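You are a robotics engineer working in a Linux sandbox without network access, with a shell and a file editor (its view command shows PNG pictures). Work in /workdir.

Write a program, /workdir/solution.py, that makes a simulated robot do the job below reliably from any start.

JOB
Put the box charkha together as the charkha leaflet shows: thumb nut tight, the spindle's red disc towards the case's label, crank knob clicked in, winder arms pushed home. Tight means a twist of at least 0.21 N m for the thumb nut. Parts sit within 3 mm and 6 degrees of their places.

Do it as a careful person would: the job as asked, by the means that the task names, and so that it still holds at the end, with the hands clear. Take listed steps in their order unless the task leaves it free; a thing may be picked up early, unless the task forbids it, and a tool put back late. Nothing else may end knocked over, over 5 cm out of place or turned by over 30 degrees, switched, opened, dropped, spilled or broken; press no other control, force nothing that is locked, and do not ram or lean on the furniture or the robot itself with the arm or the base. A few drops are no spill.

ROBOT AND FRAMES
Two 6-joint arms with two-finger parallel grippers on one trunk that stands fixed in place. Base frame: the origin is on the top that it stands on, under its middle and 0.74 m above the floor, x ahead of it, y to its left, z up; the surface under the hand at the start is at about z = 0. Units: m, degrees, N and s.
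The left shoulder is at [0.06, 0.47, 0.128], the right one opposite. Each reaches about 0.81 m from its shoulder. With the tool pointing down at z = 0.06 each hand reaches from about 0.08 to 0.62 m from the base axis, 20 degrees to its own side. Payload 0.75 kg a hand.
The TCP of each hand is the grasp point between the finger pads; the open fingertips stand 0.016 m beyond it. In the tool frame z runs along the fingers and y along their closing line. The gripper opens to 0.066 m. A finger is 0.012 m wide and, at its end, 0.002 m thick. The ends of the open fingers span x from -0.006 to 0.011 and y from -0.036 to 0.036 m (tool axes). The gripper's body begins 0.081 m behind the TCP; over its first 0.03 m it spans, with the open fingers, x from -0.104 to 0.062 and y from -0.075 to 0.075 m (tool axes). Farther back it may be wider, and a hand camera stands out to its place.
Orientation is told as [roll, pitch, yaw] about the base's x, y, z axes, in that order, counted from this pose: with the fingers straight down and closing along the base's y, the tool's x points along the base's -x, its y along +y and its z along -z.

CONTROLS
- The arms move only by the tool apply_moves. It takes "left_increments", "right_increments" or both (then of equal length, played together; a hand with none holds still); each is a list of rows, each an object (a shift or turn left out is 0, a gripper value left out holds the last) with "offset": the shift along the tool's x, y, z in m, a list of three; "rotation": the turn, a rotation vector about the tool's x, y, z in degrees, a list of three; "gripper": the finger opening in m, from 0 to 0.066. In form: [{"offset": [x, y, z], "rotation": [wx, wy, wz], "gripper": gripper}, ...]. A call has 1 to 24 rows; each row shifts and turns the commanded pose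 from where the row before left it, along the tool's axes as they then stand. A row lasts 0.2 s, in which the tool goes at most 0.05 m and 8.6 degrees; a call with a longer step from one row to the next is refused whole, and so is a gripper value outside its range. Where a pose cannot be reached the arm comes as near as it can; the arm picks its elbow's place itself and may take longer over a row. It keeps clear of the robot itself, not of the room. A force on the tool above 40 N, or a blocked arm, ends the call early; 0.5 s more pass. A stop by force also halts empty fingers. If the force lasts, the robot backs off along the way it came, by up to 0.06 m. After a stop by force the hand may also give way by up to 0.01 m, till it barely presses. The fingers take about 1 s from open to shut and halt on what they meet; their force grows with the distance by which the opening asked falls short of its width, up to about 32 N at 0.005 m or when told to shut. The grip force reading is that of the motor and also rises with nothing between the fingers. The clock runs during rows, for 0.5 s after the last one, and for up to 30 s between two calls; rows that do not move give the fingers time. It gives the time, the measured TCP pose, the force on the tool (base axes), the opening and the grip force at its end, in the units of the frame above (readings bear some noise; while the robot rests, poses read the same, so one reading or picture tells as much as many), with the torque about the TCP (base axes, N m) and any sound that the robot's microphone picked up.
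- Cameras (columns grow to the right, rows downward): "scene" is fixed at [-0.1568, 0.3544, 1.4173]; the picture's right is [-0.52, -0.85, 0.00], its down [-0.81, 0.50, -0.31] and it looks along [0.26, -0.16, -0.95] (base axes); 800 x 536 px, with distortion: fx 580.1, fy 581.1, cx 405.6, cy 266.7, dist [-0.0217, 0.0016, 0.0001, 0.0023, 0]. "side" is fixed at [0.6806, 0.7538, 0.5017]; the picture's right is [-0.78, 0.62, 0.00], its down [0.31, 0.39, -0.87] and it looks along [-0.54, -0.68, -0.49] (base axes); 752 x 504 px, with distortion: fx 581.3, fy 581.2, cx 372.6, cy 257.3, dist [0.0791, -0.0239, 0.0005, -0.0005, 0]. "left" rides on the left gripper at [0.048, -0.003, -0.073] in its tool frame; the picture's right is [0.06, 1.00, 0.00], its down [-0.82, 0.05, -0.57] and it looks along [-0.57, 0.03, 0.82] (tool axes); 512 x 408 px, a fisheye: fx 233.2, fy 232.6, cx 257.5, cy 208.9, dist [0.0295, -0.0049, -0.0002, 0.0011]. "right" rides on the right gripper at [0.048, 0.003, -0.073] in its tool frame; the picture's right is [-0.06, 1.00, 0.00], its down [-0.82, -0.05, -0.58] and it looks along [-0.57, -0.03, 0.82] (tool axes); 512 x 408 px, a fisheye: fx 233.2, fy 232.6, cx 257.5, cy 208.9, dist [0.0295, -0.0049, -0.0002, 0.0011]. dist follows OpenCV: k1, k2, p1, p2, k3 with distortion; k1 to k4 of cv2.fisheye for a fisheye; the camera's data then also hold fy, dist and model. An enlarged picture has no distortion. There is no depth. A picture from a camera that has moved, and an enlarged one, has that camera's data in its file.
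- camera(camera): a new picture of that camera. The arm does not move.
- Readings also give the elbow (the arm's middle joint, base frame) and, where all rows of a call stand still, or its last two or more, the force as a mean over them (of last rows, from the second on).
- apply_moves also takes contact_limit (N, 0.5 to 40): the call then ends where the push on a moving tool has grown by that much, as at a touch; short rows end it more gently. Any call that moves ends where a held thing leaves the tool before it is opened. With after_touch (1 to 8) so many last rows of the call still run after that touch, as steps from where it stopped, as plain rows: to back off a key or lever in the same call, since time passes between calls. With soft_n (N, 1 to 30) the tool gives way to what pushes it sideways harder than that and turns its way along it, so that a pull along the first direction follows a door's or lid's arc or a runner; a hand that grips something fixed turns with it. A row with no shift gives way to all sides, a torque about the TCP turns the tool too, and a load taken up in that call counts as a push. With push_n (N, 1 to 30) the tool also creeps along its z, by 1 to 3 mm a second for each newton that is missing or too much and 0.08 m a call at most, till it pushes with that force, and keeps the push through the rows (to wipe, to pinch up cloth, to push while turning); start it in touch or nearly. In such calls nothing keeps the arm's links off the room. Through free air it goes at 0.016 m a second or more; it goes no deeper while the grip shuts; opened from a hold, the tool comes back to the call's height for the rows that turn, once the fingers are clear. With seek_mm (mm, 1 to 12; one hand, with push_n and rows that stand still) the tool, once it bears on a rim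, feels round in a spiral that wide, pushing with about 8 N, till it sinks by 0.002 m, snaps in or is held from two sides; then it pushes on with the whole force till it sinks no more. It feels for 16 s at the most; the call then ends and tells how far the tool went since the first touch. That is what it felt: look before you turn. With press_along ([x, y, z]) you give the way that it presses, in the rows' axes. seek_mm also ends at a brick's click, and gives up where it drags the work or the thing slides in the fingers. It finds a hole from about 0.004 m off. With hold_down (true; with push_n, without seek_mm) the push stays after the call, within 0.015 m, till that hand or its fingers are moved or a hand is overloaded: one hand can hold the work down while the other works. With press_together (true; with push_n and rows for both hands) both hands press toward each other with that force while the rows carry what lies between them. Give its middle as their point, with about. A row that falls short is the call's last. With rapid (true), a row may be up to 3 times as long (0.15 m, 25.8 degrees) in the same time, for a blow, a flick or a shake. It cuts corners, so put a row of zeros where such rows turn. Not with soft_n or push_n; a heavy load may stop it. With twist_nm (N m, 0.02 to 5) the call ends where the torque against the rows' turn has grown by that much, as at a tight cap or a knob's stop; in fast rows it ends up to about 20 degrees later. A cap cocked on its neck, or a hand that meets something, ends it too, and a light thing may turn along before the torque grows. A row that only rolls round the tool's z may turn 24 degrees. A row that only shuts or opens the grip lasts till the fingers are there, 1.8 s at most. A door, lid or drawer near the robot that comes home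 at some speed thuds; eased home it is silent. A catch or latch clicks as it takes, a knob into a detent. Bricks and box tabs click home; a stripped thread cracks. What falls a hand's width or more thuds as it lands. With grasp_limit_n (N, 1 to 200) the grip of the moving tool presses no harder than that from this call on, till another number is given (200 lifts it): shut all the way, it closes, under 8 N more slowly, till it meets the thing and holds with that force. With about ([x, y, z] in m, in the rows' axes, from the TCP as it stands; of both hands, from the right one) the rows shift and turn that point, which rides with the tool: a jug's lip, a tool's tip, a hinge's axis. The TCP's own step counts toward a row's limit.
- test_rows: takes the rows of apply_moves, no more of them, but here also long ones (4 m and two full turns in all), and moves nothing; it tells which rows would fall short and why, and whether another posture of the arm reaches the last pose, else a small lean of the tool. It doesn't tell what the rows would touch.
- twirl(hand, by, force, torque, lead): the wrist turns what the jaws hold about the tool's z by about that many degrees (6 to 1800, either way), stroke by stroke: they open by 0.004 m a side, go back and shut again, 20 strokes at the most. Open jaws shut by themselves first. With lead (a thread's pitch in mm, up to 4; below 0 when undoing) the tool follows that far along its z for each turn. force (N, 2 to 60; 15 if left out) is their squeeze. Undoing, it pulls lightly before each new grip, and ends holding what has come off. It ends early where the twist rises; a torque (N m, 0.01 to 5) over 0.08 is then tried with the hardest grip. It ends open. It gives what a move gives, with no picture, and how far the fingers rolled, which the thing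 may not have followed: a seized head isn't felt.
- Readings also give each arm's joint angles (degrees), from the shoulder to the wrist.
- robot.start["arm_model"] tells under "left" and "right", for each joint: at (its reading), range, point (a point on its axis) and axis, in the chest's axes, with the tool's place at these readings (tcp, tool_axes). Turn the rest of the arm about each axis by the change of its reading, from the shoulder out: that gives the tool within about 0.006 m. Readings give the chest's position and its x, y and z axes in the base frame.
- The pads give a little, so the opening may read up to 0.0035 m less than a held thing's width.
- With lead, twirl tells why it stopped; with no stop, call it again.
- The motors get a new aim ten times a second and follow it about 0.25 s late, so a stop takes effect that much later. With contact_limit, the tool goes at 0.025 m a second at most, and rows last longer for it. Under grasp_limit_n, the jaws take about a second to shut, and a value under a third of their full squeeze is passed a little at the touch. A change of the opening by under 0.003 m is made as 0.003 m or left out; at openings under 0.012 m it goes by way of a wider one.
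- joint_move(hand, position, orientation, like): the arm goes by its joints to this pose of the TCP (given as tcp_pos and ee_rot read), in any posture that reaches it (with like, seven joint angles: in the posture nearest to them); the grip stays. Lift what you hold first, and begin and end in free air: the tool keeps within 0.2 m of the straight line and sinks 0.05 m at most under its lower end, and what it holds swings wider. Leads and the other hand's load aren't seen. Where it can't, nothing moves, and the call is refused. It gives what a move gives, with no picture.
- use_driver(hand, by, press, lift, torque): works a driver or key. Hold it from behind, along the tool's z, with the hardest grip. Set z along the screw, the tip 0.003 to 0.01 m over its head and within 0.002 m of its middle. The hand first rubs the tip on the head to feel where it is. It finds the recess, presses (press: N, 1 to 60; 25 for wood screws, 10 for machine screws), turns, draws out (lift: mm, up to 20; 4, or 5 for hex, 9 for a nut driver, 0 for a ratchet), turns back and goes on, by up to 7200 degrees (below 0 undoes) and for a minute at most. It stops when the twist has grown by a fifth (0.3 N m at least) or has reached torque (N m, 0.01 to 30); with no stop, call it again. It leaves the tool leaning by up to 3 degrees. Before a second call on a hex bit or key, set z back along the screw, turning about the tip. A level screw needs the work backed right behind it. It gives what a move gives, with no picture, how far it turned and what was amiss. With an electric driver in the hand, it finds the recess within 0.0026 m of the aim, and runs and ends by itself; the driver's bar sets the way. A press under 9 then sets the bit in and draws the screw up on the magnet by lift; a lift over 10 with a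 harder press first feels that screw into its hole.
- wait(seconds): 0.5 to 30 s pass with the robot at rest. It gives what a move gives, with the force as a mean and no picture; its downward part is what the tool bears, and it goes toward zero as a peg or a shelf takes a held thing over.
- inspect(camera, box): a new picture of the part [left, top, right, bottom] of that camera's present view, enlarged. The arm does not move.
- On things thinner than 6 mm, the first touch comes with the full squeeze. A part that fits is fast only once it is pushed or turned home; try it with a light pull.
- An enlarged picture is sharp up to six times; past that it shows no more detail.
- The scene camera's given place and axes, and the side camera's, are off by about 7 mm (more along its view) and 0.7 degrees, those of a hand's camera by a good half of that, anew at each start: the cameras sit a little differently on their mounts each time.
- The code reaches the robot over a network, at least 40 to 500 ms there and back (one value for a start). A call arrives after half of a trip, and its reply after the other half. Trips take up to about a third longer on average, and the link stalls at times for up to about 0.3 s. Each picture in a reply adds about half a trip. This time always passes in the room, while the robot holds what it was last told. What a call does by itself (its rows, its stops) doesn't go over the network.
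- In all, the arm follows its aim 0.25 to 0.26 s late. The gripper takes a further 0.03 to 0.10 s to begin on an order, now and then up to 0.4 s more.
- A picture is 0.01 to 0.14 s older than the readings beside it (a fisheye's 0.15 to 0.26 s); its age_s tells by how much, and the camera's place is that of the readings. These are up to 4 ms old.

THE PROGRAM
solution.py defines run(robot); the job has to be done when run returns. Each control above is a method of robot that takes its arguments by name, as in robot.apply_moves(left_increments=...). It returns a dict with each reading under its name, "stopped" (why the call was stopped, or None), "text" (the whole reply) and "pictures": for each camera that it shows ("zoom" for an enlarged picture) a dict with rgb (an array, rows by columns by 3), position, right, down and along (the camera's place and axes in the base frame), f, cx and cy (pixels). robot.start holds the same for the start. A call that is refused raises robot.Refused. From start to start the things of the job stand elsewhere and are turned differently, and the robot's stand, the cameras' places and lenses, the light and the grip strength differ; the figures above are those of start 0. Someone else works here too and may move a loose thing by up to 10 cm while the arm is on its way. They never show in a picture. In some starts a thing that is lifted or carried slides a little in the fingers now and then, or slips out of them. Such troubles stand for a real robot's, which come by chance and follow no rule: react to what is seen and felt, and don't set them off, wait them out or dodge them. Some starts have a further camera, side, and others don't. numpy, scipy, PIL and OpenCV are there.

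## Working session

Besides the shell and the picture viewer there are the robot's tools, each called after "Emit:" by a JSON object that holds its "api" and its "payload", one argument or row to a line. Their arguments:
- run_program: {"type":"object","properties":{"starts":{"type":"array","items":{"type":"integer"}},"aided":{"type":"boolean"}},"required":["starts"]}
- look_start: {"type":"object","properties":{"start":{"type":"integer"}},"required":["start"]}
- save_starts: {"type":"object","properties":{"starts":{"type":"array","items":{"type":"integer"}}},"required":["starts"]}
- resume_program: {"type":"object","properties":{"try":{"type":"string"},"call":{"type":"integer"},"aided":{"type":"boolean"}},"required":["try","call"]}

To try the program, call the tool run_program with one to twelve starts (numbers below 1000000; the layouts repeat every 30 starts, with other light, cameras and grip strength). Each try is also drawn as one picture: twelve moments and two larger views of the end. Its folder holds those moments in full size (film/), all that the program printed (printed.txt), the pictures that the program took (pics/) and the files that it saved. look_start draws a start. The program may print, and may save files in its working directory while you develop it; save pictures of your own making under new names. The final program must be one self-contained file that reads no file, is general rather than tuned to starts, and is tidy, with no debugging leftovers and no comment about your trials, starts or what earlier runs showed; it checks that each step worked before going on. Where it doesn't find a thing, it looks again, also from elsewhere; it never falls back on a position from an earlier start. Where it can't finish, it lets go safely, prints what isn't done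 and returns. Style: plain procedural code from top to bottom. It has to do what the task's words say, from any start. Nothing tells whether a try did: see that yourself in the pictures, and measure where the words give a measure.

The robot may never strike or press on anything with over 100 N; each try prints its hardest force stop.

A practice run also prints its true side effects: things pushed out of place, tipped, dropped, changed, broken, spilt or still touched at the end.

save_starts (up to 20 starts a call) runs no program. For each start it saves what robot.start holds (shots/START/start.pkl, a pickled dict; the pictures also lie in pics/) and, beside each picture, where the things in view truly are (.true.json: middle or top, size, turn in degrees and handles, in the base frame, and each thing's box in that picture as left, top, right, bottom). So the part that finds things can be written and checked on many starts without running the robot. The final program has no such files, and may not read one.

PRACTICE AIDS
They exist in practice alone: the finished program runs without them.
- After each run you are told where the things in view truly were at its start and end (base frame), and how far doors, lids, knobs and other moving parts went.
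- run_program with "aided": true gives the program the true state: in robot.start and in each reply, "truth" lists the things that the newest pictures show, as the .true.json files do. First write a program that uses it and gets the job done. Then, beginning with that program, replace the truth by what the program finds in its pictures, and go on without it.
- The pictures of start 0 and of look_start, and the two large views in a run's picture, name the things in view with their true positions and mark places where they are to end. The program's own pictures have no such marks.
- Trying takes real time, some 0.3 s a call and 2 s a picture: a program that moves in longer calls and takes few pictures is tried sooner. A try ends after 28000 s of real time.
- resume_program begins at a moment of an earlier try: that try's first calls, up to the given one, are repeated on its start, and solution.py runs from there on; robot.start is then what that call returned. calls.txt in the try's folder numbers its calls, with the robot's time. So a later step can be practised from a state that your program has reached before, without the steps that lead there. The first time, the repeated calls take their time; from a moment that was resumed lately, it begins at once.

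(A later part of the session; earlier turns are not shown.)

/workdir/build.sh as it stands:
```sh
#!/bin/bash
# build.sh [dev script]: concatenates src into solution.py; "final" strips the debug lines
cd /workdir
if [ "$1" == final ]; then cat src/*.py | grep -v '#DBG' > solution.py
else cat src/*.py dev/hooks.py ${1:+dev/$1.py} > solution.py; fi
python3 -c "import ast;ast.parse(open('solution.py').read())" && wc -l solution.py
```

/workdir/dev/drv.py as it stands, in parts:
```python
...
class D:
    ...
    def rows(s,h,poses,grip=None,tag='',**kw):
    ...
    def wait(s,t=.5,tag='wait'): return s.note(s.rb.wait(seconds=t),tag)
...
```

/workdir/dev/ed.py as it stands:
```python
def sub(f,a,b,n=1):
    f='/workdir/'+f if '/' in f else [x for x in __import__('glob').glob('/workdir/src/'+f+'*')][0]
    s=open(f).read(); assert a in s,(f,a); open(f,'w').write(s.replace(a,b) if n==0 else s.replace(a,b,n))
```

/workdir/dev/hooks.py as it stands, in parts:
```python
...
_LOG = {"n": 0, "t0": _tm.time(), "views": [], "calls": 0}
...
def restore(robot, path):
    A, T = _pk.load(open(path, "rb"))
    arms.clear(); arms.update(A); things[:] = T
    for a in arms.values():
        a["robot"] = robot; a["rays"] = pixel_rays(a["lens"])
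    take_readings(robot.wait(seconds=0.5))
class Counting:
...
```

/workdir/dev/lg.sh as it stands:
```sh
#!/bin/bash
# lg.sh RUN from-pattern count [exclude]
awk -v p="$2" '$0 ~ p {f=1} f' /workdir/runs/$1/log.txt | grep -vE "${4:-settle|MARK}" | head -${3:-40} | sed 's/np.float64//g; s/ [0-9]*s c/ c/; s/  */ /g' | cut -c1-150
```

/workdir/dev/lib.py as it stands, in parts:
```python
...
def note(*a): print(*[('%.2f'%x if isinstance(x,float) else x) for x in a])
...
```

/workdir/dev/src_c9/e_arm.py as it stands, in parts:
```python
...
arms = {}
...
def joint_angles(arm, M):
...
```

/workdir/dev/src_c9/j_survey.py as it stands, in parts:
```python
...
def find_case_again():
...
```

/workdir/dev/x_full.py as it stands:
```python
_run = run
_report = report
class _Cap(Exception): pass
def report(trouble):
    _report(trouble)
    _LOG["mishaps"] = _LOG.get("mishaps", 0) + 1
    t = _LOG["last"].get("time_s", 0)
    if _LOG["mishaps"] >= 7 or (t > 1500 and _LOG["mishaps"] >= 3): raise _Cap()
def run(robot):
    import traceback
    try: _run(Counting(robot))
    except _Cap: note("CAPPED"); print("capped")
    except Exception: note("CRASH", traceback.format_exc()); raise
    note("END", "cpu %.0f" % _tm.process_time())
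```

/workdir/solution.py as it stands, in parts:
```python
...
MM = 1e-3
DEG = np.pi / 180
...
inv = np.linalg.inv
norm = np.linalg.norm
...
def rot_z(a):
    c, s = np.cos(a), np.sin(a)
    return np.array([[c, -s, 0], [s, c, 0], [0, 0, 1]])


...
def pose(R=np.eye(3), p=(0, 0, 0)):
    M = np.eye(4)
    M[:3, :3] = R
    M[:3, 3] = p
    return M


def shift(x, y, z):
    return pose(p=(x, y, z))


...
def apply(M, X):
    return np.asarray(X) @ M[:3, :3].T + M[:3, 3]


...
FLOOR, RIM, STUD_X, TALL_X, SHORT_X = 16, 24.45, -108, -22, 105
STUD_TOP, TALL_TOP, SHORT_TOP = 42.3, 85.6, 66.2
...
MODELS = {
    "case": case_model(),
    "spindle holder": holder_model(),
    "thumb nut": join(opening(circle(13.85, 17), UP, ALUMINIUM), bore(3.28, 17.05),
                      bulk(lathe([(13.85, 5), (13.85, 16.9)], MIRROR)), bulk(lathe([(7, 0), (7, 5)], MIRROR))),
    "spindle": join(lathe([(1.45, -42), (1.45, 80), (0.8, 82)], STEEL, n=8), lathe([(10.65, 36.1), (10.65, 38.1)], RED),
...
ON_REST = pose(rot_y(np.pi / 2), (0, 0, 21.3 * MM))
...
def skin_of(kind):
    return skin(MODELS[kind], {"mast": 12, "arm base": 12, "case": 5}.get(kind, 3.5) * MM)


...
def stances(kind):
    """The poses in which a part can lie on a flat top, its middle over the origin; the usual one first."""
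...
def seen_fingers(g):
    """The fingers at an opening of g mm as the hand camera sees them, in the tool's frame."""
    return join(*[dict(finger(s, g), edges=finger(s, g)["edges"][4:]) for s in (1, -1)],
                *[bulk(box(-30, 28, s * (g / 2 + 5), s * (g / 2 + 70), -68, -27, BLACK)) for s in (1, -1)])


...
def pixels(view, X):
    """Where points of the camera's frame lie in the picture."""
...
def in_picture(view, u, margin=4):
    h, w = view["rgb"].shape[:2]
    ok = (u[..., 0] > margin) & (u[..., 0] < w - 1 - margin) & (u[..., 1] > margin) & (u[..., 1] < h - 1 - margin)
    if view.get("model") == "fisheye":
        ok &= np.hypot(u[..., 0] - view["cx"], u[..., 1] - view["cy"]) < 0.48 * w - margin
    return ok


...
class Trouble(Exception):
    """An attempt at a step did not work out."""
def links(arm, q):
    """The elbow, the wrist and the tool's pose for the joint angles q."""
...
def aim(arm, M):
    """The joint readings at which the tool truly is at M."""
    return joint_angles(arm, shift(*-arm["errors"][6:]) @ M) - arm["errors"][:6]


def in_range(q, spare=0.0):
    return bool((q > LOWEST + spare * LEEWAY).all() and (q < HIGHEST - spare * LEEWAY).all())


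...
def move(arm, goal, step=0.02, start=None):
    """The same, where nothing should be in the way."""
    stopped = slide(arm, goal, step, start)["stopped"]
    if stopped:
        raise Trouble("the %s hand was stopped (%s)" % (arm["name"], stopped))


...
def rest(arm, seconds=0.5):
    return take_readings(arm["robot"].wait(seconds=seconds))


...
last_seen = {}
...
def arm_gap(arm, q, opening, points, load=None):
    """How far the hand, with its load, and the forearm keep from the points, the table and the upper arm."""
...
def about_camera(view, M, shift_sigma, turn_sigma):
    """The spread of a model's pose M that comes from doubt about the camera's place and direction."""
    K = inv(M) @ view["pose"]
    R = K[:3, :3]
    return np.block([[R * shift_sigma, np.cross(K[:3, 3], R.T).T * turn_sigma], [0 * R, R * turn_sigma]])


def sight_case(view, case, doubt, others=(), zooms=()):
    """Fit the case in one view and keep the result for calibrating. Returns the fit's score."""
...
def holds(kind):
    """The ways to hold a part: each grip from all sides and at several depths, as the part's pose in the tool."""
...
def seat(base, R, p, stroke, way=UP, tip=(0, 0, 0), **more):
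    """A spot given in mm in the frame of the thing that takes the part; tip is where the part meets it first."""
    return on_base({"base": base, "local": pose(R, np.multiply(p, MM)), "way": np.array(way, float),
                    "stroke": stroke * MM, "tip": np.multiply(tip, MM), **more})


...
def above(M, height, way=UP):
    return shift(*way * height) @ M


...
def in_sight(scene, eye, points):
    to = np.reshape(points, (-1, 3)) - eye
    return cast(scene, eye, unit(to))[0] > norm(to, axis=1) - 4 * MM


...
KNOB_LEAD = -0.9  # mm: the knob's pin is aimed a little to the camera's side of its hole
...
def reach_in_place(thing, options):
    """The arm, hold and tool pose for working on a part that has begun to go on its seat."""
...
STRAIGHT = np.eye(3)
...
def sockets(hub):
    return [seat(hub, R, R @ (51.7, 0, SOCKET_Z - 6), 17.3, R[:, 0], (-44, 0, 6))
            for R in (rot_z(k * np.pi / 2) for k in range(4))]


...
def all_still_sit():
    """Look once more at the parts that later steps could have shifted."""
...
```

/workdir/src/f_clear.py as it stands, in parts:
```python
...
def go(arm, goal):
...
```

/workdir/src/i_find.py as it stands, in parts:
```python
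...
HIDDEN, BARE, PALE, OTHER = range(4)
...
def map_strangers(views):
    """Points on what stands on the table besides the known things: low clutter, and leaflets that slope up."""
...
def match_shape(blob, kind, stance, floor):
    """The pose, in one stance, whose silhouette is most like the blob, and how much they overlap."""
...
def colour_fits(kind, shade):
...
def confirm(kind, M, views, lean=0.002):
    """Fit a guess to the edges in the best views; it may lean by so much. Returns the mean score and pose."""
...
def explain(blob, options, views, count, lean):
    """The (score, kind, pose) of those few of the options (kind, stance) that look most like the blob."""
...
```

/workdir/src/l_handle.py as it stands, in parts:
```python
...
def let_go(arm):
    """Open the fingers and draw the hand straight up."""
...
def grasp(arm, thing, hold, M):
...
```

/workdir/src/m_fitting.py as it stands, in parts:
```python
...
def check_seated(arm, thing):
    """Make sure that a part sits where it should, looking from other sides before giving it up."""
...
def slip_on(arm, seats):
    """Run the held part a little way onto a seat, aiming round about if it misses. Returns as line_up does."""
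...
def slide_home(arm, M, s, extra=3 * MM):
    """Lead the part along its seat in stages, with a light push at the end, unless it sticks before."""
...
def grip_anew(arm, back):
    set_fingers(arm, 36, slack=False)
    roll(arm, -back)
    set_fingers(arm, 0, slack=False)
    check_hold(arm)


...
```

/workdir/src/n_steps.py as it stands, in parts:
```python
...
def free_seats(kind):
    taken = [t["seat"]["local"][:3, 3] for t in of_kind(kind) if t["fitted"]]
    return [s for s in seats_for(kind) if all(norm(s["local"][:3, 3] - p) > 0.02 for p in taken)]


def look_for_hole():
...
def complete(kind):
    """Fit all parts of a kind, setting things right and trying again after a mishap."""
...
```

```bash
cd /workdir; ./build.sh final; awk 'length>120{print FILENAME": "FNR": "length}' solution.py | wc -l; awk 'length>120{print FNR": "$0}' solution.py | cut -c1-150; grep -n "#" solution.py | grep -v "# -----" | cut -c1-150; python3 -m pyflakes solution.py 2>&1 | head; grep -n "note(\|mark(\|record(\|keep(" solution.py
```

```text
2493 solution.py
16
1033:         M, score, cov = fit(MODELS["case"], M, [view, *zooms], about_camera(view, M, 2.5 * MM * k, 0.6 * DEG * k), others)
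1097:         out[(warm + 0.3 * np.maximum(bright, 0) < 0.21) & (bright < 0.36) & (bright > -1.1) & (np.abs(green) < 0.07)] = BARE
1245:     return green > -0.03 if kind in ("spindle holder", "winder arm", "small wheel", "large wheel", "brass bush") else True
1277:     guesses = [(*match_shape(blob, kind, stance, floor), kind) for kind, stance in options if colour_fits(kind, blob["shade"])]
1296:         flat = explain(blob, [(kind, M) for kind in kinds for M in stances(kind)[:None if anywhere else 1]], views, 3, 0.002)
1321:         doubt += 0.12 * (norm((middle - last_seen[kind])[:2]) > 0.25) if kind in last_seen else 0.2 * (middle[0] < -0.03)
1333:         score, M = max((confirm("spindle", M @ pose(rot_z(a)) @ ON_REST, views) for a in (0, np.pi)), key=lambda f: f[0])
1529:     way = [*np.linspace(arm["command"], aim(arm, shift(0.1, 0, 0.12) @ M), 7), aim(arm, shift(0, 0, 0.06) @ M), aim(arm, M)]
1673:     return sorted(((cost + hold["blind"], arm, hold) for cost, arm, hold in options if hold["fits"]), key=lambda o: o[0])
1972:     contrast = (np.percentile(bright[:, 12:], 20, axis=1) - bright[:, :12].mean(1)) * (seen & in_picture(view, u).all(1))
2115:             eye, hiders = T @ arm["mount"], [(seen_fingers(round(arm["width"])), T), (MODELS[thing["kind"]], T @ thing["grip"])]
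2136:             if thing["kind"] == "thumb nut" and (-thing["grip"][2, 2] < np.cos(4 * DEG) or norm(thing["grip"][:2, 3]) > 2.5 * MM):
2286:     arm, hold, M = reach_in_place(nut, [dict(hold, grip=deeper @ hold["grip"]) for hold in holds("thumb nut") if hold["fits"]])
2319:         return [seat(case, STRAIGHT, (x, 0, FLOOR), top - FLOOR) for x, top in ((TALL_X, TALL_TOP), (SHORT_X, SHORT_TOP))]
2365:     winder = [apply(hub["pose"], skin_of("winder hub")), *[apply(s["pose"], skin_of("winder arm")) for s in sockets(hub)]]
2402:     drive_home = {"thumb nut": tighten if thing["snug"] else run_down, "crank knob": click_home, "winder arm": push_home}
199:# A fourth value marks a metal: it mirrors what is round it, so its edges may show any step in tone.
357:SURE = 0.5  # the share of a model's outline that has to lie on edges for a fit to be believed
1451:# Where a part may be pinched: the point, the closing line, the width, and a cost unless it can be fitted held so.
1791:    # Seen from above, a winder arm hardly shows a slight swing, so it is taken to have none at first.
2104:KNOB_LEAD = -0.9  # mm: the knob's pin is aimed a little to the camera's side of its hole
python3.13: No module named pyflakes
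```

```bash
cd /workdir; python3 - <<'E'
import sys; sys.path.insert(0,'dev')
from ed import sub
sub('a_','''The hand cameras do all the measuring: 3D models of the parts, the case and the
fingers are fitted to the edges in their pictures.
"""
from functools import lru_cache

import numpy as np
import cv2
''','''The hand cameras do all the measuring: 3D models of the parts, the case and the
fingers are fitted to the edges in their pictures. A first look round finds the
case, calibrates both arms by it and finds the parts. Each part is then taken,
measured in the fingers together with its seat, fitted, and looked at once more.
A step that does not work out raises Trouble; the hands are then emptied, what is
missing is looked for, and the step is tried again.

Poses are 4 x 4 matrices in m and radians; models and finger openings are in mm.
"""
from functools import lru_cache

import cv2
import numpy as np
''')
sub('h_','def sight_case(view, case, doubt, others=(), zooms=()):\n    """Fit the case in one view and keep the result for calibrating. Returns the fit\'s score."""','def sight_case(view, case, doubt):\n    """Fit the case in one view and keep the result for calibrating."""')
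sub('h_','M, [view, *zooms], about_camera(view, M, 2.5 * MM * k, 0.6 * DEG * k), others)','M, [view], about_camera(view, M, 2.5 * MM * k, 0.6 * DEG * k))')
sub('h_','''inv(view["tool"]) @ M, weight))
    return score
''','''inv(view["tool"]) @ M, weight))
''')
sub('i_','''        out[(warm + 0.3 * np.maximum(bright, 0) < 0.21) & (bright < 0.36) & (bright > -1.1) & (np.abs(green) < 0.07)] = BARE''',
'''        blue = (warm + 0.3 * np.maximum(bright, 0) < 0.21) & (np.abs(green) < 0.07)
        out[blue & (bright < 0.36) & (bright > -1.1)] = BARE''')
sub('i_','''    return green > -0.03 if kind in ("spindle holder", "winder arm", "small wheel", "large wheel", "brass bush") else True''',
'''    return green > -0.03 or kind in ("spindle", "spindle rest", "knob block")''')
sub('i_','''    guesses = [(*match_shape(blob, kind, stance, floor), kind) for kind, stance in options if colour_fits(kind, blob["shade"])]''',
'''    guesses = [(*match_shape(blob, kind, stance, floor), kind)
               for kind, stance in options if colour_fits(kind, blob["shade"])]''')
sub('i_','''        flat = explain(blob, [(kind, M) for kind in kinds for M in stances(kind)[:None if anywhere else 1]], views, 3, 0.002)''',
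'''        options = [(kind, M) for kind in kinds for M in stances(kind)[:None if anywhere else 1]]
        flat = explain(blob, options, views, 3, 0.002)''')
sub('j_','''        doubt += 0.12 * (norm((middle - last_seen[kind])[:2]) > 0.25) if kind in last_seen else 0.2 * (middle[0] < -0.03)
''','''        if kind in last_seen:
            doubt += 0.12 * (norm((middle - last_seen[kind])[:2]) > 0.25)
        else:
            doubt += 0.2 * (middle[0] < -0.03)
''')
sub('j_','''        score, M = max((confirm("spindle", M @ pose(rot_z(a)) @ ON_REST, views) for a in (0, np.pi)), key=lambda f: f[0])
''','''        fits = [confirm("spindle", M @ pose(rot_z(a)) @ ON_REST, views) for a in (0, np.pi)]
        score, M = max(fits, key=lambda f: f[0])
''')
sub('j_','''    strangers["points"] = map_strangers(views)
    return views




''','''    strangers["points"] = map_strangers(views)


''')
sub('k_','''    way = [*np.linspace(arm["command"], aim(arm, shift(0.1, 0, 0.12) @ M), 7), aim(arm, shift(0, 0, 0.06) @ M), aim(arm, M)]
    poses = [links(arm, q)[2] for q in way]
''','''    way = [aim(arm, shift(*by) @ M) for by in ((0.1, 0, 0.12), (0, 0, 0.06), (0, 0, 0))]
    poses = [links(arm, q)[2] for q in [*np.linspace(arm["command"], way[0], 7), *way[1:]]]
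''')
sub('k_','''    return sorted(((cost + hold["blind"], arm, hold) for cost, arm, hold in options if hold["fits"]), key=lambda o: o[0])''',
'''    """Those of the (cost, arm, hold) with which the part can be fitted, the best first."""
    found = [(cost + hold["blind"], arm, hold) for cost, arm, hold in options if hold["fits"]]
    return sorted(found, key=lambda f: f[0])''')
sub('m_','''    contrast = (np.percentile(bright[:, 12:], 20, axis=1) - bright[:, :12].mean(1)) * (seen & in_picture(view, u).all(1))''',
'''    seen &= in_picture(view, u).all(1)
    contrast = (np.percentile(bright[:, 12:], 20, axis=1) - bright[:, :12].mean(1)) * seen''')
sub('m_','''            eye, hiders = T @ arm["mount"], [(seen_fingers(round(arm["width"])), T), (MODELS[thing["kind"]], T @ thing["grip"])]
            if in_picture(arm["lens"], pixels(arm["lens"], apply(inv(eye), marks)), 30).all() and in_sight(
                    hiders, eye[:3, 3], marks).all() and in_range(aim(arm, T), 0.5) and all(
                    arm_gap(arm, aim(arm, above(hover, d, way)), arm["width"], points, thing) > 10 * MM
                    for d in np.linspace(0, distance, 5)):
                return T''','''            eye = T @ arm["mount"]
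            hiders = [(seen_fingers(round(arm["width"])), T), (MODELS[thing["kind"]], T @ thing["grip"])]
            path = (aim(arm, above(hover, d, way)) for d in np.linspace(0, distance, 5))
            if (in_picture(arm["lens"], pixels(arm["lens"], apply(inv(eye), marks)), 30).all()
                    and in_sight(hiders, eye[:3, 3], marks).all() and in_range(aim(arm, T), 0.5)
                    and all(arm_gap(arm, q, arm["width"], points, thing) > 10 * MM for q in path)):
                return T''')
sub('m_','''            if thing["kind"] == "thumb nut" and (-thing["grip"][2, 2] < np.cos(4 * DEG) or norm(thing["grip"][:2, 3]) > 2.5 * MM):
''','''            askew = -thing["grip"][2, 2] < np.cos(4 * DEG) or norm(thing["grip"][:2, 3]) > 2.5 * MM
            if askew and thing["kind"] == "thumb nut":
''')
sub('m_','''    arm, hold, M = reach_in_place(nut, [dict(hold, grip=deeper @ hold["grip"]) for hold in holds("thumb nut") if hold["fits"]])''',
'''    options = [dict(hold, grip=deeper @ hold["grip"]) for hold in holds("thumb nut") if hold["fits"]]
    arm, hold, M = reach_in_place(nut, options)''')
sub('n_','''        return [seat(case, STRAIGHT, (x, 0, FLOOR), top - FLOOR) for x, top in ((TALL_X, TALL_TOP), (SHORT_X, SHORT_TOP))]''',
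'''        return [seat(case, STRAIGHT, (x, 0, FLOOR), top - FLOOR)
                for x, top in ((TALL_X, TALL_TOP), (SHORT_X, SHORT_TOP))]''')
sub('n_','''    winder = [apply(hub["pose"], skin_of("winder hub")), *[apply(s["pose"], skin_of("winder arm")) for s in sockets(hub)]]''',
'''    winder = [apply(s["pose"], skin_of("winder arm")) for s in sockets(hub)]
    winder.append(apply(hub["pose"], skin_of("winder hub")))''')
sub('n_','''    drive_home = {"thumb nut": tighten if thing["snug"] else run_down, "crank knob": click_home, "winder arm": push_home}''',
'''    drive_home = {"thumb nut": tighten if thing["snug"] else run_down,
                  "crank knob": click_home, "winder arm": push_home}''')
# refusals
sub('e_','''def take_readings(reply):''','''def ask(arm, control, **arguments):
    """Work one of the robot's controls. Returns its reply."""
    try:
        return getattr(arm["robot"], control)(**arguments)
    except arm["robot"].Refused as refusal:
        raise Trouble("%s was refused (%s)" % (control, refusal))


def take_readings(reply):''')
sub('e_','arm["robot"].apply_moves(**{arm["name"] + "_increments": rows[k:k + 24]}, **options)','ask(arm, "apply_moves", **{arm["name"] + "_increments": rows[k:k + 24]}, **options)')
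sub('e_','arm["robot"].apply_moves(**{arm["name"] + "_increments": rows}, **options)','ask(arm, "apply_moves", **{arm["name"] + "_increments": rows}, **options)')
sub('e_','''def rest(arm, seconds=0.5):
    return take_readings(arm["robot"].wait(seconds=seconds))''','''def rest(arm):
    """Let the arm come to rest, so that the next picture is not older than its last move."""
    take_readings(ask(arm, "wait", seconds=0.5))''')
sub('g_','arm["robot"].camera(camera=arm["name"])','ask(arm, "camera", camera=arm["name"])')
sub('g_','arm["robot"].inspect(camera=arm["name"], box','ask(arm, "inspect", camera=arm["name"], box')
sub('k_','arm["robot"].test_rows(**{','ask(arm, "test_rows", **{')
sub('n_','''            if all_still_sit():
                break
    except Trouble as trouble:''','''            if all_still_sit():
                break
    except Exception as trouble:''')
E
grep -n "rest(arm, \|= rest(\|survey()" src/*.py; grep -n "def colour_fits" -A12 src/i_find.py | tail -3; grep -n "class Counting" -A14 dev/hooks.py | cut -c1-160
./build.sh final; awk 'length>120{print FNR": "$0}' solution.py | cut -c1-150; python3 dev/undefined.py
python3 - <<'E'
import ast
t=ast.parse(open('/workdir/solution.py').read())
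for f in ast.walk(t):
    if isinstance(f,ast.FunctionDef):
        st={n.id for n in ast.walk(f) if isinstance(n,ast.Name) and isinstance(n.ctx,ast.Store)}|{a.arg for a in f.args.args}
        ld={n.id for n in ast.walk(f) if isinstance(n,ast.Name) and isinstance(n.ctx,ast.Load)}
        u=st-ld-{'_'}
        if u: print(f.name,u)
# default parameters that no call overrides
defs={f.name:f for f in t.body if isinstance(f,ast.FunctionDef)}
for name,f in defs.items():
    calls=[c for c in ast.walk(t) if isinstance(c,ast.Call) and isinstance(c.func,ast.Name) and c.func.id==name]
    args=[a.arg for a in f.args.args]; nd=len(f.args.defaults)
    for i,a in list(enumerate(args))[len(args)-nd:]:
        if calls and not any(len(c.args)>i or any(isinstance(x,ast.Starred) for x in c.args) or any(k.arg in (a,None) for k in c.keywords) for c in calls): print('never set',name,a)
print([n for n,f in defs.items() if not ast.get_docstring(f) and len(f.body)>3])
E
```

```text
src/j_survey.py:67:def survey():
src/n_steps.py:187:        survey()
191-
192-def best_views(views, kind, M, count=3):
193-    """The views in which a part at M is nearest and least hidden."""
28:class Counting:
29-    def __init__(s, r): s._r = r; s.start = r.start; s.Refused = r.Refused
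30-    def __getattr__(s, n):
31-        f = getattr(s._r, n)
32-        def g(**k):
33-            _LOG["calls"] += 1
34-            try: r = f(**k)
35-            except Exception as e:
36-                open("replies.txt", "a").write("## %d %s REFUSED %s\n" % (_LOG["calls"], n, e)); raise
37-            if n not in ("camera", "inspect"):
38-                open("replies.txt", "a").write("## %d %s %s\n%s\n" % (_LOG["calls"], n, {a: (len(b) if "incre" in a else b) for a, b in k.items()}, r["text"]
39-            _LOG["last"] = r
40-            return r
41-        return g
2520 solution.py
unused {'run'}
plan_carry {'cost'}
measure_grip {'moved'}
tighten {'M', 's'}
never set outline gap
never set outline most
never set search count
['pose', 'placed', 'case_model', 'in_picture', 'joint_angles', 'set_up_arms', 'go', 'colour_fits', 'find_case_again', 'grasp', 'grip_anew', 'look_for_hole', 'run']
```

```bash
cd /workdir; python3 - <<'E'
import sys; sys.path.insert(0,'dev')
from ed import sub
sub('l_','''    moved = inv(tool) @ seen @ K
''','''    moved = inv(tool) @ seen @ K  #DBG
''')
sub('k_','    cost, arm, hold, stopover = best\n','    _, arm, hold, stopover = best\n')
sub('k_','note("plan", kind, cost,','note("plan", kind, best[0],')
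sub('e_','''def joint_angles(arm, M):
''','''def joint_angles(arm, M):
    """The joint angles for a pose of the tool, elbow up."""
''')
sub('f_','''def go(arm, goal):
''','''def go(arm, goal):
    """The same, without heeding the other hand."""
''')
sub('j_','''def find_case_again():
''','''def find_case_again():
    """Measure the case afresh from high above, as it may have been moved."""
''')
sub('l_','''def grasp(arm, thing, hold, M):
''','''def grasp(arm, thing, hold, M):
    """Shut the fingers on a part with the tool at about M. The hold counts as failed till it has served."""
''')
sub('m_','''def grip_anew(arm, back):
''','''def grip_anew(arm, back):
    """Open the fingers round the nut, turn the wrist back and shut them again."""
''')
sub('n_','''def look_for_hole():
''','''def look_for_hole():
    """Find how the large wheel is turned, by its crank hole."""
''')
E
cat src/b_solids.py; sed -n 61,94p src/d_fit.py
```

```text
# ---------------------------------------------------------------- solid models (sizes in mm)

def cell(normals, points, corners, colour):
    """A convex piece of a model: its planes, bounding sphere and colour."""
    corners = corners.reshape(-1, 3)
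    middle = (corners.min(0) + corners.max(0)) / 2
    return {"planes": np.c_[normals, (normals * points).sum(1)], "corners": corners, "middle": middle,
            "radius": norm(corners - middle, axis=1).max(), "colour": np.r_[colour, 0.0][:4]}


def loft(rings, colour):
    """A solid through parallel convex polygons. An edge is its two ends and its two face normals."""
    V = np.asarray(rings, float) * MM
    cap = unit(np.cross(V[0], np.roll(V[0], -1, 0)).sum(0))
    if cap @ (V[-1].mean(0) - V[0].mean(0)) < 0:
        V, cap = V[:, ::-1], -cap
    W = np.roll(V, -1, 1)
    n = unit(np.cross(W[1:] - V[:-1], V[1:] - W[:-1]))
    caps = np.tile(cap, (1, V.shape[1], 1))
    bands = np.concatenate([-caps, n, caps])
    edges = np.concatenate([np.stack([V, W, bands[:-1], bands[1:]], 2).reshape(-1, 4, 3),
                            np.stack([V[:-1], V[1:], n, np.roll(n, 1, 1)], 2).reshape(-1, 4, 3)])
    cells = [cell(np.vstack([n[k], -cap, cap]), np.vstack([V[k], V[k, 0], V[k + 1, 0]]), V[k:k + 2], colour)
             for k in range(len(V) - 1) if (V[k + 1, 0] - V[k, 0]) @ cap > 1e-6]
    return {"edges": edges, "cells": cells}


def rect(x0, x1, y0, y1, z):
    return [(x0, y0, z), (x1, y0, z), (x1, y1, z), (x0, y1, z)]


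def circle(r, z, x=0.0, y=0.0, n=32):
    a = np.arange(n) * 2 * np.pi / n
    r = r * (1 + (np.pi / n) ** 2 / 3)
    return np.c_[x + r * np.cos(a), y + r * np.sin(a), np.full(n, z)]


def box(x0, x1, y0, y1, z0, z1, colour):
    return loft([rect(x0, x1, y0, y1, z0), rect(x0, x1, y0, y1, z1)], colour)


def lathe(profile, colour, x=0.0, y=0.0, n=32):
    return loft([circle(r, z, x, y, n) for r, z in profile], colour)


def bulk(model):
    """The model as something that only hides what lies behind it."""
    return {"edges": model["edges"][:0], "cells": model["cells"]}


def opening(ring, normal, colour):
    """A hole's mouth, as a dark patch on a face."""
    ring, normal = np.asarray(ring, float), np.asarray(normal, float)
    patch = loft([ring - 0.1 * normal, ring + 0.02 * normal], colour)
    return {"edges": patch["edges"][len(ring):2 * len(ring)], "cells": patch["cells"]}


def join(*models):
    return {"edges": np.concatenate([m["edges"] for m in models]), "cells": sum((m["cells"] for m in models), [])}


def skin(model, gap=4 * MM):
    """Points all over a model's surface, about so far apart."""
    points = []
    for c in model["cells"]:
        low, high = c["corners"].reshape(2, -1, 1, 3)
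        outlines = [low, high]
        for ring in (low, high):
            outlines += list(np.linspace(ring, ring.mean(0), 2 + int(norm(ring - ring.mean(0), axis=2).max() / gap)))
        outlines += list(np.linspace(low, high, 2 + int(norm(high - low, axis=2).max() / gap)))
        for ring in outlines:
            side = np.roll(ring, 1, 0) - ring
            along = np.linspace(0, 1, 1 + int(norm(side, axis=2).max() / gap), endpoint=False)
            points.append((ring + along[:, None] * side).reshape(-1, 3))
    points = np.vstack(points)
    return points[np.unique(np.round(points / gap), axis=0, return_index=True)[1]]


def placed(model, M):
    R, p = M[:3, :3], M[:3, 3]
    edges = model["edges"] @ R.T
    edges[:, :2] += p
    cells = []
    for c in model["cells"]:
        n = c["planes"][:, :3] @ R.T
        cells.append(dict(c, planes=np.c_[n, c["planes"][:, 3] + n @ p], corners=apply(M, c["corners"]),
                          middle=apply(M, c["middle"])))
    return {"edges": edges, "cells": cells}


            depth[near[hit]] = first[hit]
            colour[near[hit]] = c["colour"] * (0.5 + 0.5 * np.maximum(n[face[hit]] @ R[2], -0.3))[:, None]
    return depth, colour


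def outline(model, M, view, others=(), gap=5.0, most=450):
    """Sample points on the model's visible edges, with the step in tone expected across each."""
    C = view["pose"]
    eye, E = C[:3, 3], model["edges"]
    to_eye = apply(inv(M), eye) - E[:, 0]
    front, front2 = (to_eye * E[:, 2]).sum(1) > 0, (to_eye * E[:, 3]).sum(1) > 0
    index = np.flatnonzero((front != front2) | (front & ((E[:, 2] * E[:, 3]).sum(1) < 0.87)))
    K = inv(C) @ M
    steps = np.linspace(0, 1, 9)
    ends = apply(K, E[index, :1] + steps[:, None] * (E[index, 1:2] - E[index, :1]))
    u = pixels(view, ends)
    seen = in_picture(view, u, -60) & (ends[..., 2] > 0.01)
    length = np.minimum(norm(np.diff(u, axis=1), axis=2), 300) * (seen[:, 1:] | seen[:, :-1])
    total = np.r_[0, np.cumsum(length)]
    gap = max(gap, total[-1] / (2 * most))
    at = np.arange(gap / 2, total[-1], gap)
    k = np.searchsorted(total, at) - 1
    edge, part = index[k // 8], (k % 8 + (at - total[k]) / (total[k + 1] - total[k])) / 8
    X = E[edge, 0] + part[:, None] * (E[edge, 1] - E[edge, 0])
    D = unit(E[edge, 1] - E[edge, 0])
    ok = in_picture(view, pixels(view, apply(K, X)))
    X, D = X[ok], D[ok]
    to = apply(M, X) - eye
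    ray = unit(to)
    across = unit(np.cross(ray, D @ M[:3, :3].T)) / view["f"]
    scene = [(model, M), *others, *[hider for hider in view["hiders"] if hider[0] is not model]]
    depth, colour = cast(scene, eye, np.vstack([unit(ray + across), unit(ray - across)]))
    depth, colour = depth.reshape(2, -1), colour.reshape(2, -1, 4)
    step = tones(colour[0, :, :3]) - tones(colour[1, :, :3])
```

```bash
cd /workdir; grep "MARK fetched large" runs/035_start99/log.txt | head -1; N=$(grep "MARK fetched large" runs/035_start99/log.txt | head -1 | sed 's/.* c\([0-9]*\)\].*/\1/'); echo $N; cp dev/x_full.py /tmp/xf.py; cat > dev/x_one.py <<'E'
def run(robot):
    robot = Counting(robot); _LOG["calls"] = 396
    restore(robot, "/workdir/runs/035_start99/ck_396.pkl")
    arm = arms["right"]; thing = arm["held"]
    M, s = slip_on(arm, free_seats("large wheel"))
    slide_home(arm, M, s); let_go(arm); check_seated(arm, thing)
    complete("crank knob"); complete("winder hub")
    print("ok")
E
./build.sh x_one
```

```text
[p113 1586s c396] MARK fetched large wheel cpu 81
396
2608 solution.py
```

Emit:
{"api": "resume_program", "payload": {
  "try": "035_start99",
  "call": 396
}}

```text
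start 99: the program ran to its end; ended at 861 s after 263 calls; force stops 0; side effects: none; picture: runs/036_start99/film.png
truly, at the start (base frame, m): brass bush middle [0.472, -0.161, 0.006], turned 16.0 degrees; brass bush middle [0.146, -0.079, 0.006], turned 138.0 degrees; large wheel middle [0.221, -0.277, 0.016], turned -59.0 degrees; small wheel middle [0.383, -0.242, 0.02], turned -97.0 degrees; spindle holder middle [0.442, 0.242, 0.023], turned -101.0 degrees; spindle middle [0.475, 0.067, 0.021], turned 150.0 degrees; winder hub middle [0.334, 0.444, 0.021], turned -97.0 degrees; winder arm middle [0.098, 0.273, 0.02], turned -108.0 degrees; winder arm middle [0.133, 0.058, 0.02], turned -88.0 degrees; winder arm middle [0.521, 0.329, 0.02], turned 165.0 degrees; winder arm middle [0.286, 0.339, 0.02], turned 91.0 degrees; crank knob middle [0.402, -0.318, 0.009], turned -176.0 degrees; thumb nut middle [0.594, -0.25, 0.009], turned -139.0 degrees; charkha case middle [0.3, 0.03, 0.043], turned -90.0 degrees; knob block middle [0.49, -0.095, 0.01], turned -90.0 degrees; spindle rest middle [0.465, 0.05, 0.013], turned -120.0 degrees
truly, at the end (base frame, m): brass bush middle [0.301, 0.052, 0.023], turned 37.0 degrees; brass bush middle [0.301, -0.074, 0.023], turned 158.0 degrees; large wheel middle [0.301, -0.074, 0.045], turned -138.0 degrees; small wheel middle [0.302, 0.052, 0.049], turned 67.0 degrees; spindle holder middle [0.302, 0.161, 0.04], turned -90.0 degrees; spindle middle [0.282, 0.187, 0.052], turned -90.0 degrees; winder hub middle [0.301, 0.052, 0.09], turned 180.0 degrees; winder arm middle [0.098, 0.273, 0.02], turned -108.0 degrees; winder arm middle [0.445, 0.406, 0.02], turned -180.0 degrees; winder arm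 middle [0.521, 0.329, 0.02], turned 165.0 degrees; winder arm middle [0.286, 0.339, 0.02], turned 91.0 degrees; crank knob middle [0.265, -0.107, 0.052], turned -36.0 degrees; thumb nut middle [0.302, 0.138, 0.037], turned -1.0 degrees; charkha case middle [0.301, 0.03, 0.043], turned -90.0 degrees; spindle rest middle [0.465, 0.05, 0.013], turned -120.0 degrees; dobby lag middle [0.335, -0.422, 0.009], turned 0.0 degrees
ok
```

```bash
cd /workdir; dev/lg.sh 036_start99 "" 120 "settle|MARK|  part|look|at grasp|grip|change" | head -40; ./build.sh final; python3 dev/undefined.py; cp solution.py dev/final_v1.py; cp -r src dev/src_c10; grep -c "DBG\|note(" solution.py
```

```text
[p3 c402] case 0.95 [ 0.09 0.15 -0.97] [-0.32 0.3 -0.13]
[p5 c411] case 0.88 [-0.96 -0.71 -0.26] [-0.01 0.09 -0.03]
[p7 c415] case 0.88 [ 0.03 -0.24 0.14] [ 0.04 -0.01 -0.04]
[p7 c416] slip on 6.93 [ 0.4 -0.53 31.27] [ 0.4 -0.2 0. ]
[p7 c418] home 0.20 [ 0.04 -0.05 0.2 ] [ 0.3 -1.9 9.2]
[p8 c422] case 0.91 [ 0.01 -0.16 0.22] [ 0.18 -0.03 0.01]
[p9 c423] SEATED large wheel 0.73 [-0.31 0.88 -0.27] [-0.02 0.11 -0.03]
[p11 c427] hole 3.67 351.20 1.00
[p11 c427] hole fit 0.50 [-0.01 0.03 -0. -0. 0. 0.24]
[p11 c427] plan crank knob 2.43 right goal width 17.80 depth 0.15 least 3.00 tilt 33.85
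[p15 c441] case 0.86 [-1.08 -1.31 -1.87] [-0.89 -0.42 -0.6 ]
[p17 c443] hole 2.73 357.60 0.40
[p17 c443] hole fit 1.00 [ 0.05 0. -0. 0. 0. -0.01]
[p19 c450] case 0.83 [-0.3 0.69 0.29] [ 0.02 0.04 -0.01]
[p21 c452] hole 1.65 359.20 0.25
[p21 c452] hole fit 0.89 [-0.07 -0.02 0. 0. -0. -0.14]
[p23 c456] case 0.85 [-0.11 0.1 -0.12] [-0.02 0.02 0.01]
[p25 c458] hole 1.63 0.00 0.26
[p25 c458] hole fit 0.83 [-0.11 -0.01 0. 0. -0. -0.04]
[p25 c459] slip on 0.91 [-0.89 1.75 9.07] [-2.9 -1.8 9.9]
[p27 c465] case 0.88 [ 0.38 -1.22 -0.41] [ 0.07 -0.15 0.03]
[p29 c467] hole 3.30 356.80 0.40
[p29 c467] hole fit 1.00 [ 0. 0. -0. 0. 0. 0.02]
[p31 c474] case 0.80 [-0.36 1.03 0.49] [-0.05 0.06 -0.06]
[p33 c476] hole 1.30 359.20 0.25
[p33 c476] hole fit 0.84 [-0.02 -0.05 0. 0. -0. -0.36]
[p35 c480] case 0.86 [-0.17 -0.19 -0.65] [-0.09 0.05 0.03]
[p37 c482] hole 1.65 0.40 0.30
[p37 c482] hole fit 0.95 [-0.11 -0.02 0. 0. -0. -0.15]
[p37 c483] slip on 1.27 [-0.19 0.99 8.73] [-1. -1. 7.7]
[p39 c489] case 0.90 [ 0.47 -1.29 0.38] [ 0.04 -0.16 0.05]
[p41 c491] hole 3.03 355.60 0.40
[p41 c491] hole fit 1.00 [ 0.05 0.02 -0. 0. 0. 0.11]
[p43 c498] case 0.80 [-0.31 1.04 -0.02] [-0.04 0.05 -0.01]
[p45 c500] hole 1.40 359.20 0.25
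[p45 c500] hole fit 0.82 [ 0.01 -0.04 0. 0. -0. -0.3 ]
[p47 c504] case 0.80 [-0.18 0.05 -0.02] [-0.03 0.03 -0.02]
[p49 c506] hole 1.58 0.40 0.27
[p49 c506] hole fit 0.87 [-0.1 -0.02 0. 0. -0. -0.18]
[p49 c507] slip on 0.38 [-0.18 3. 9.61] [-2.1 -1.6 9.3]
2525 solution.py
unused {'run'}
0
```

```bash
cd /workdir; python3 - <<'E'
import sys; sys.path.insert(0,'dev')
from ed import sub
sub('m_','''        ahead += KNOB_LEAD * (thing["kind"] == "crank knob")
''','''        ahead = KNOB_LEAD - ahead if thing["kind"] == "crank knob" else ahead
''')
E
./build.sh final; python3 dev/undefined.py; cp solution.py dev/final_v1.py; md5sum solution.py
```

```text
2525 solution.py
unused {'run'}
5ba2fb747d35809c7b3ad7343fe91d60  solution.py
```

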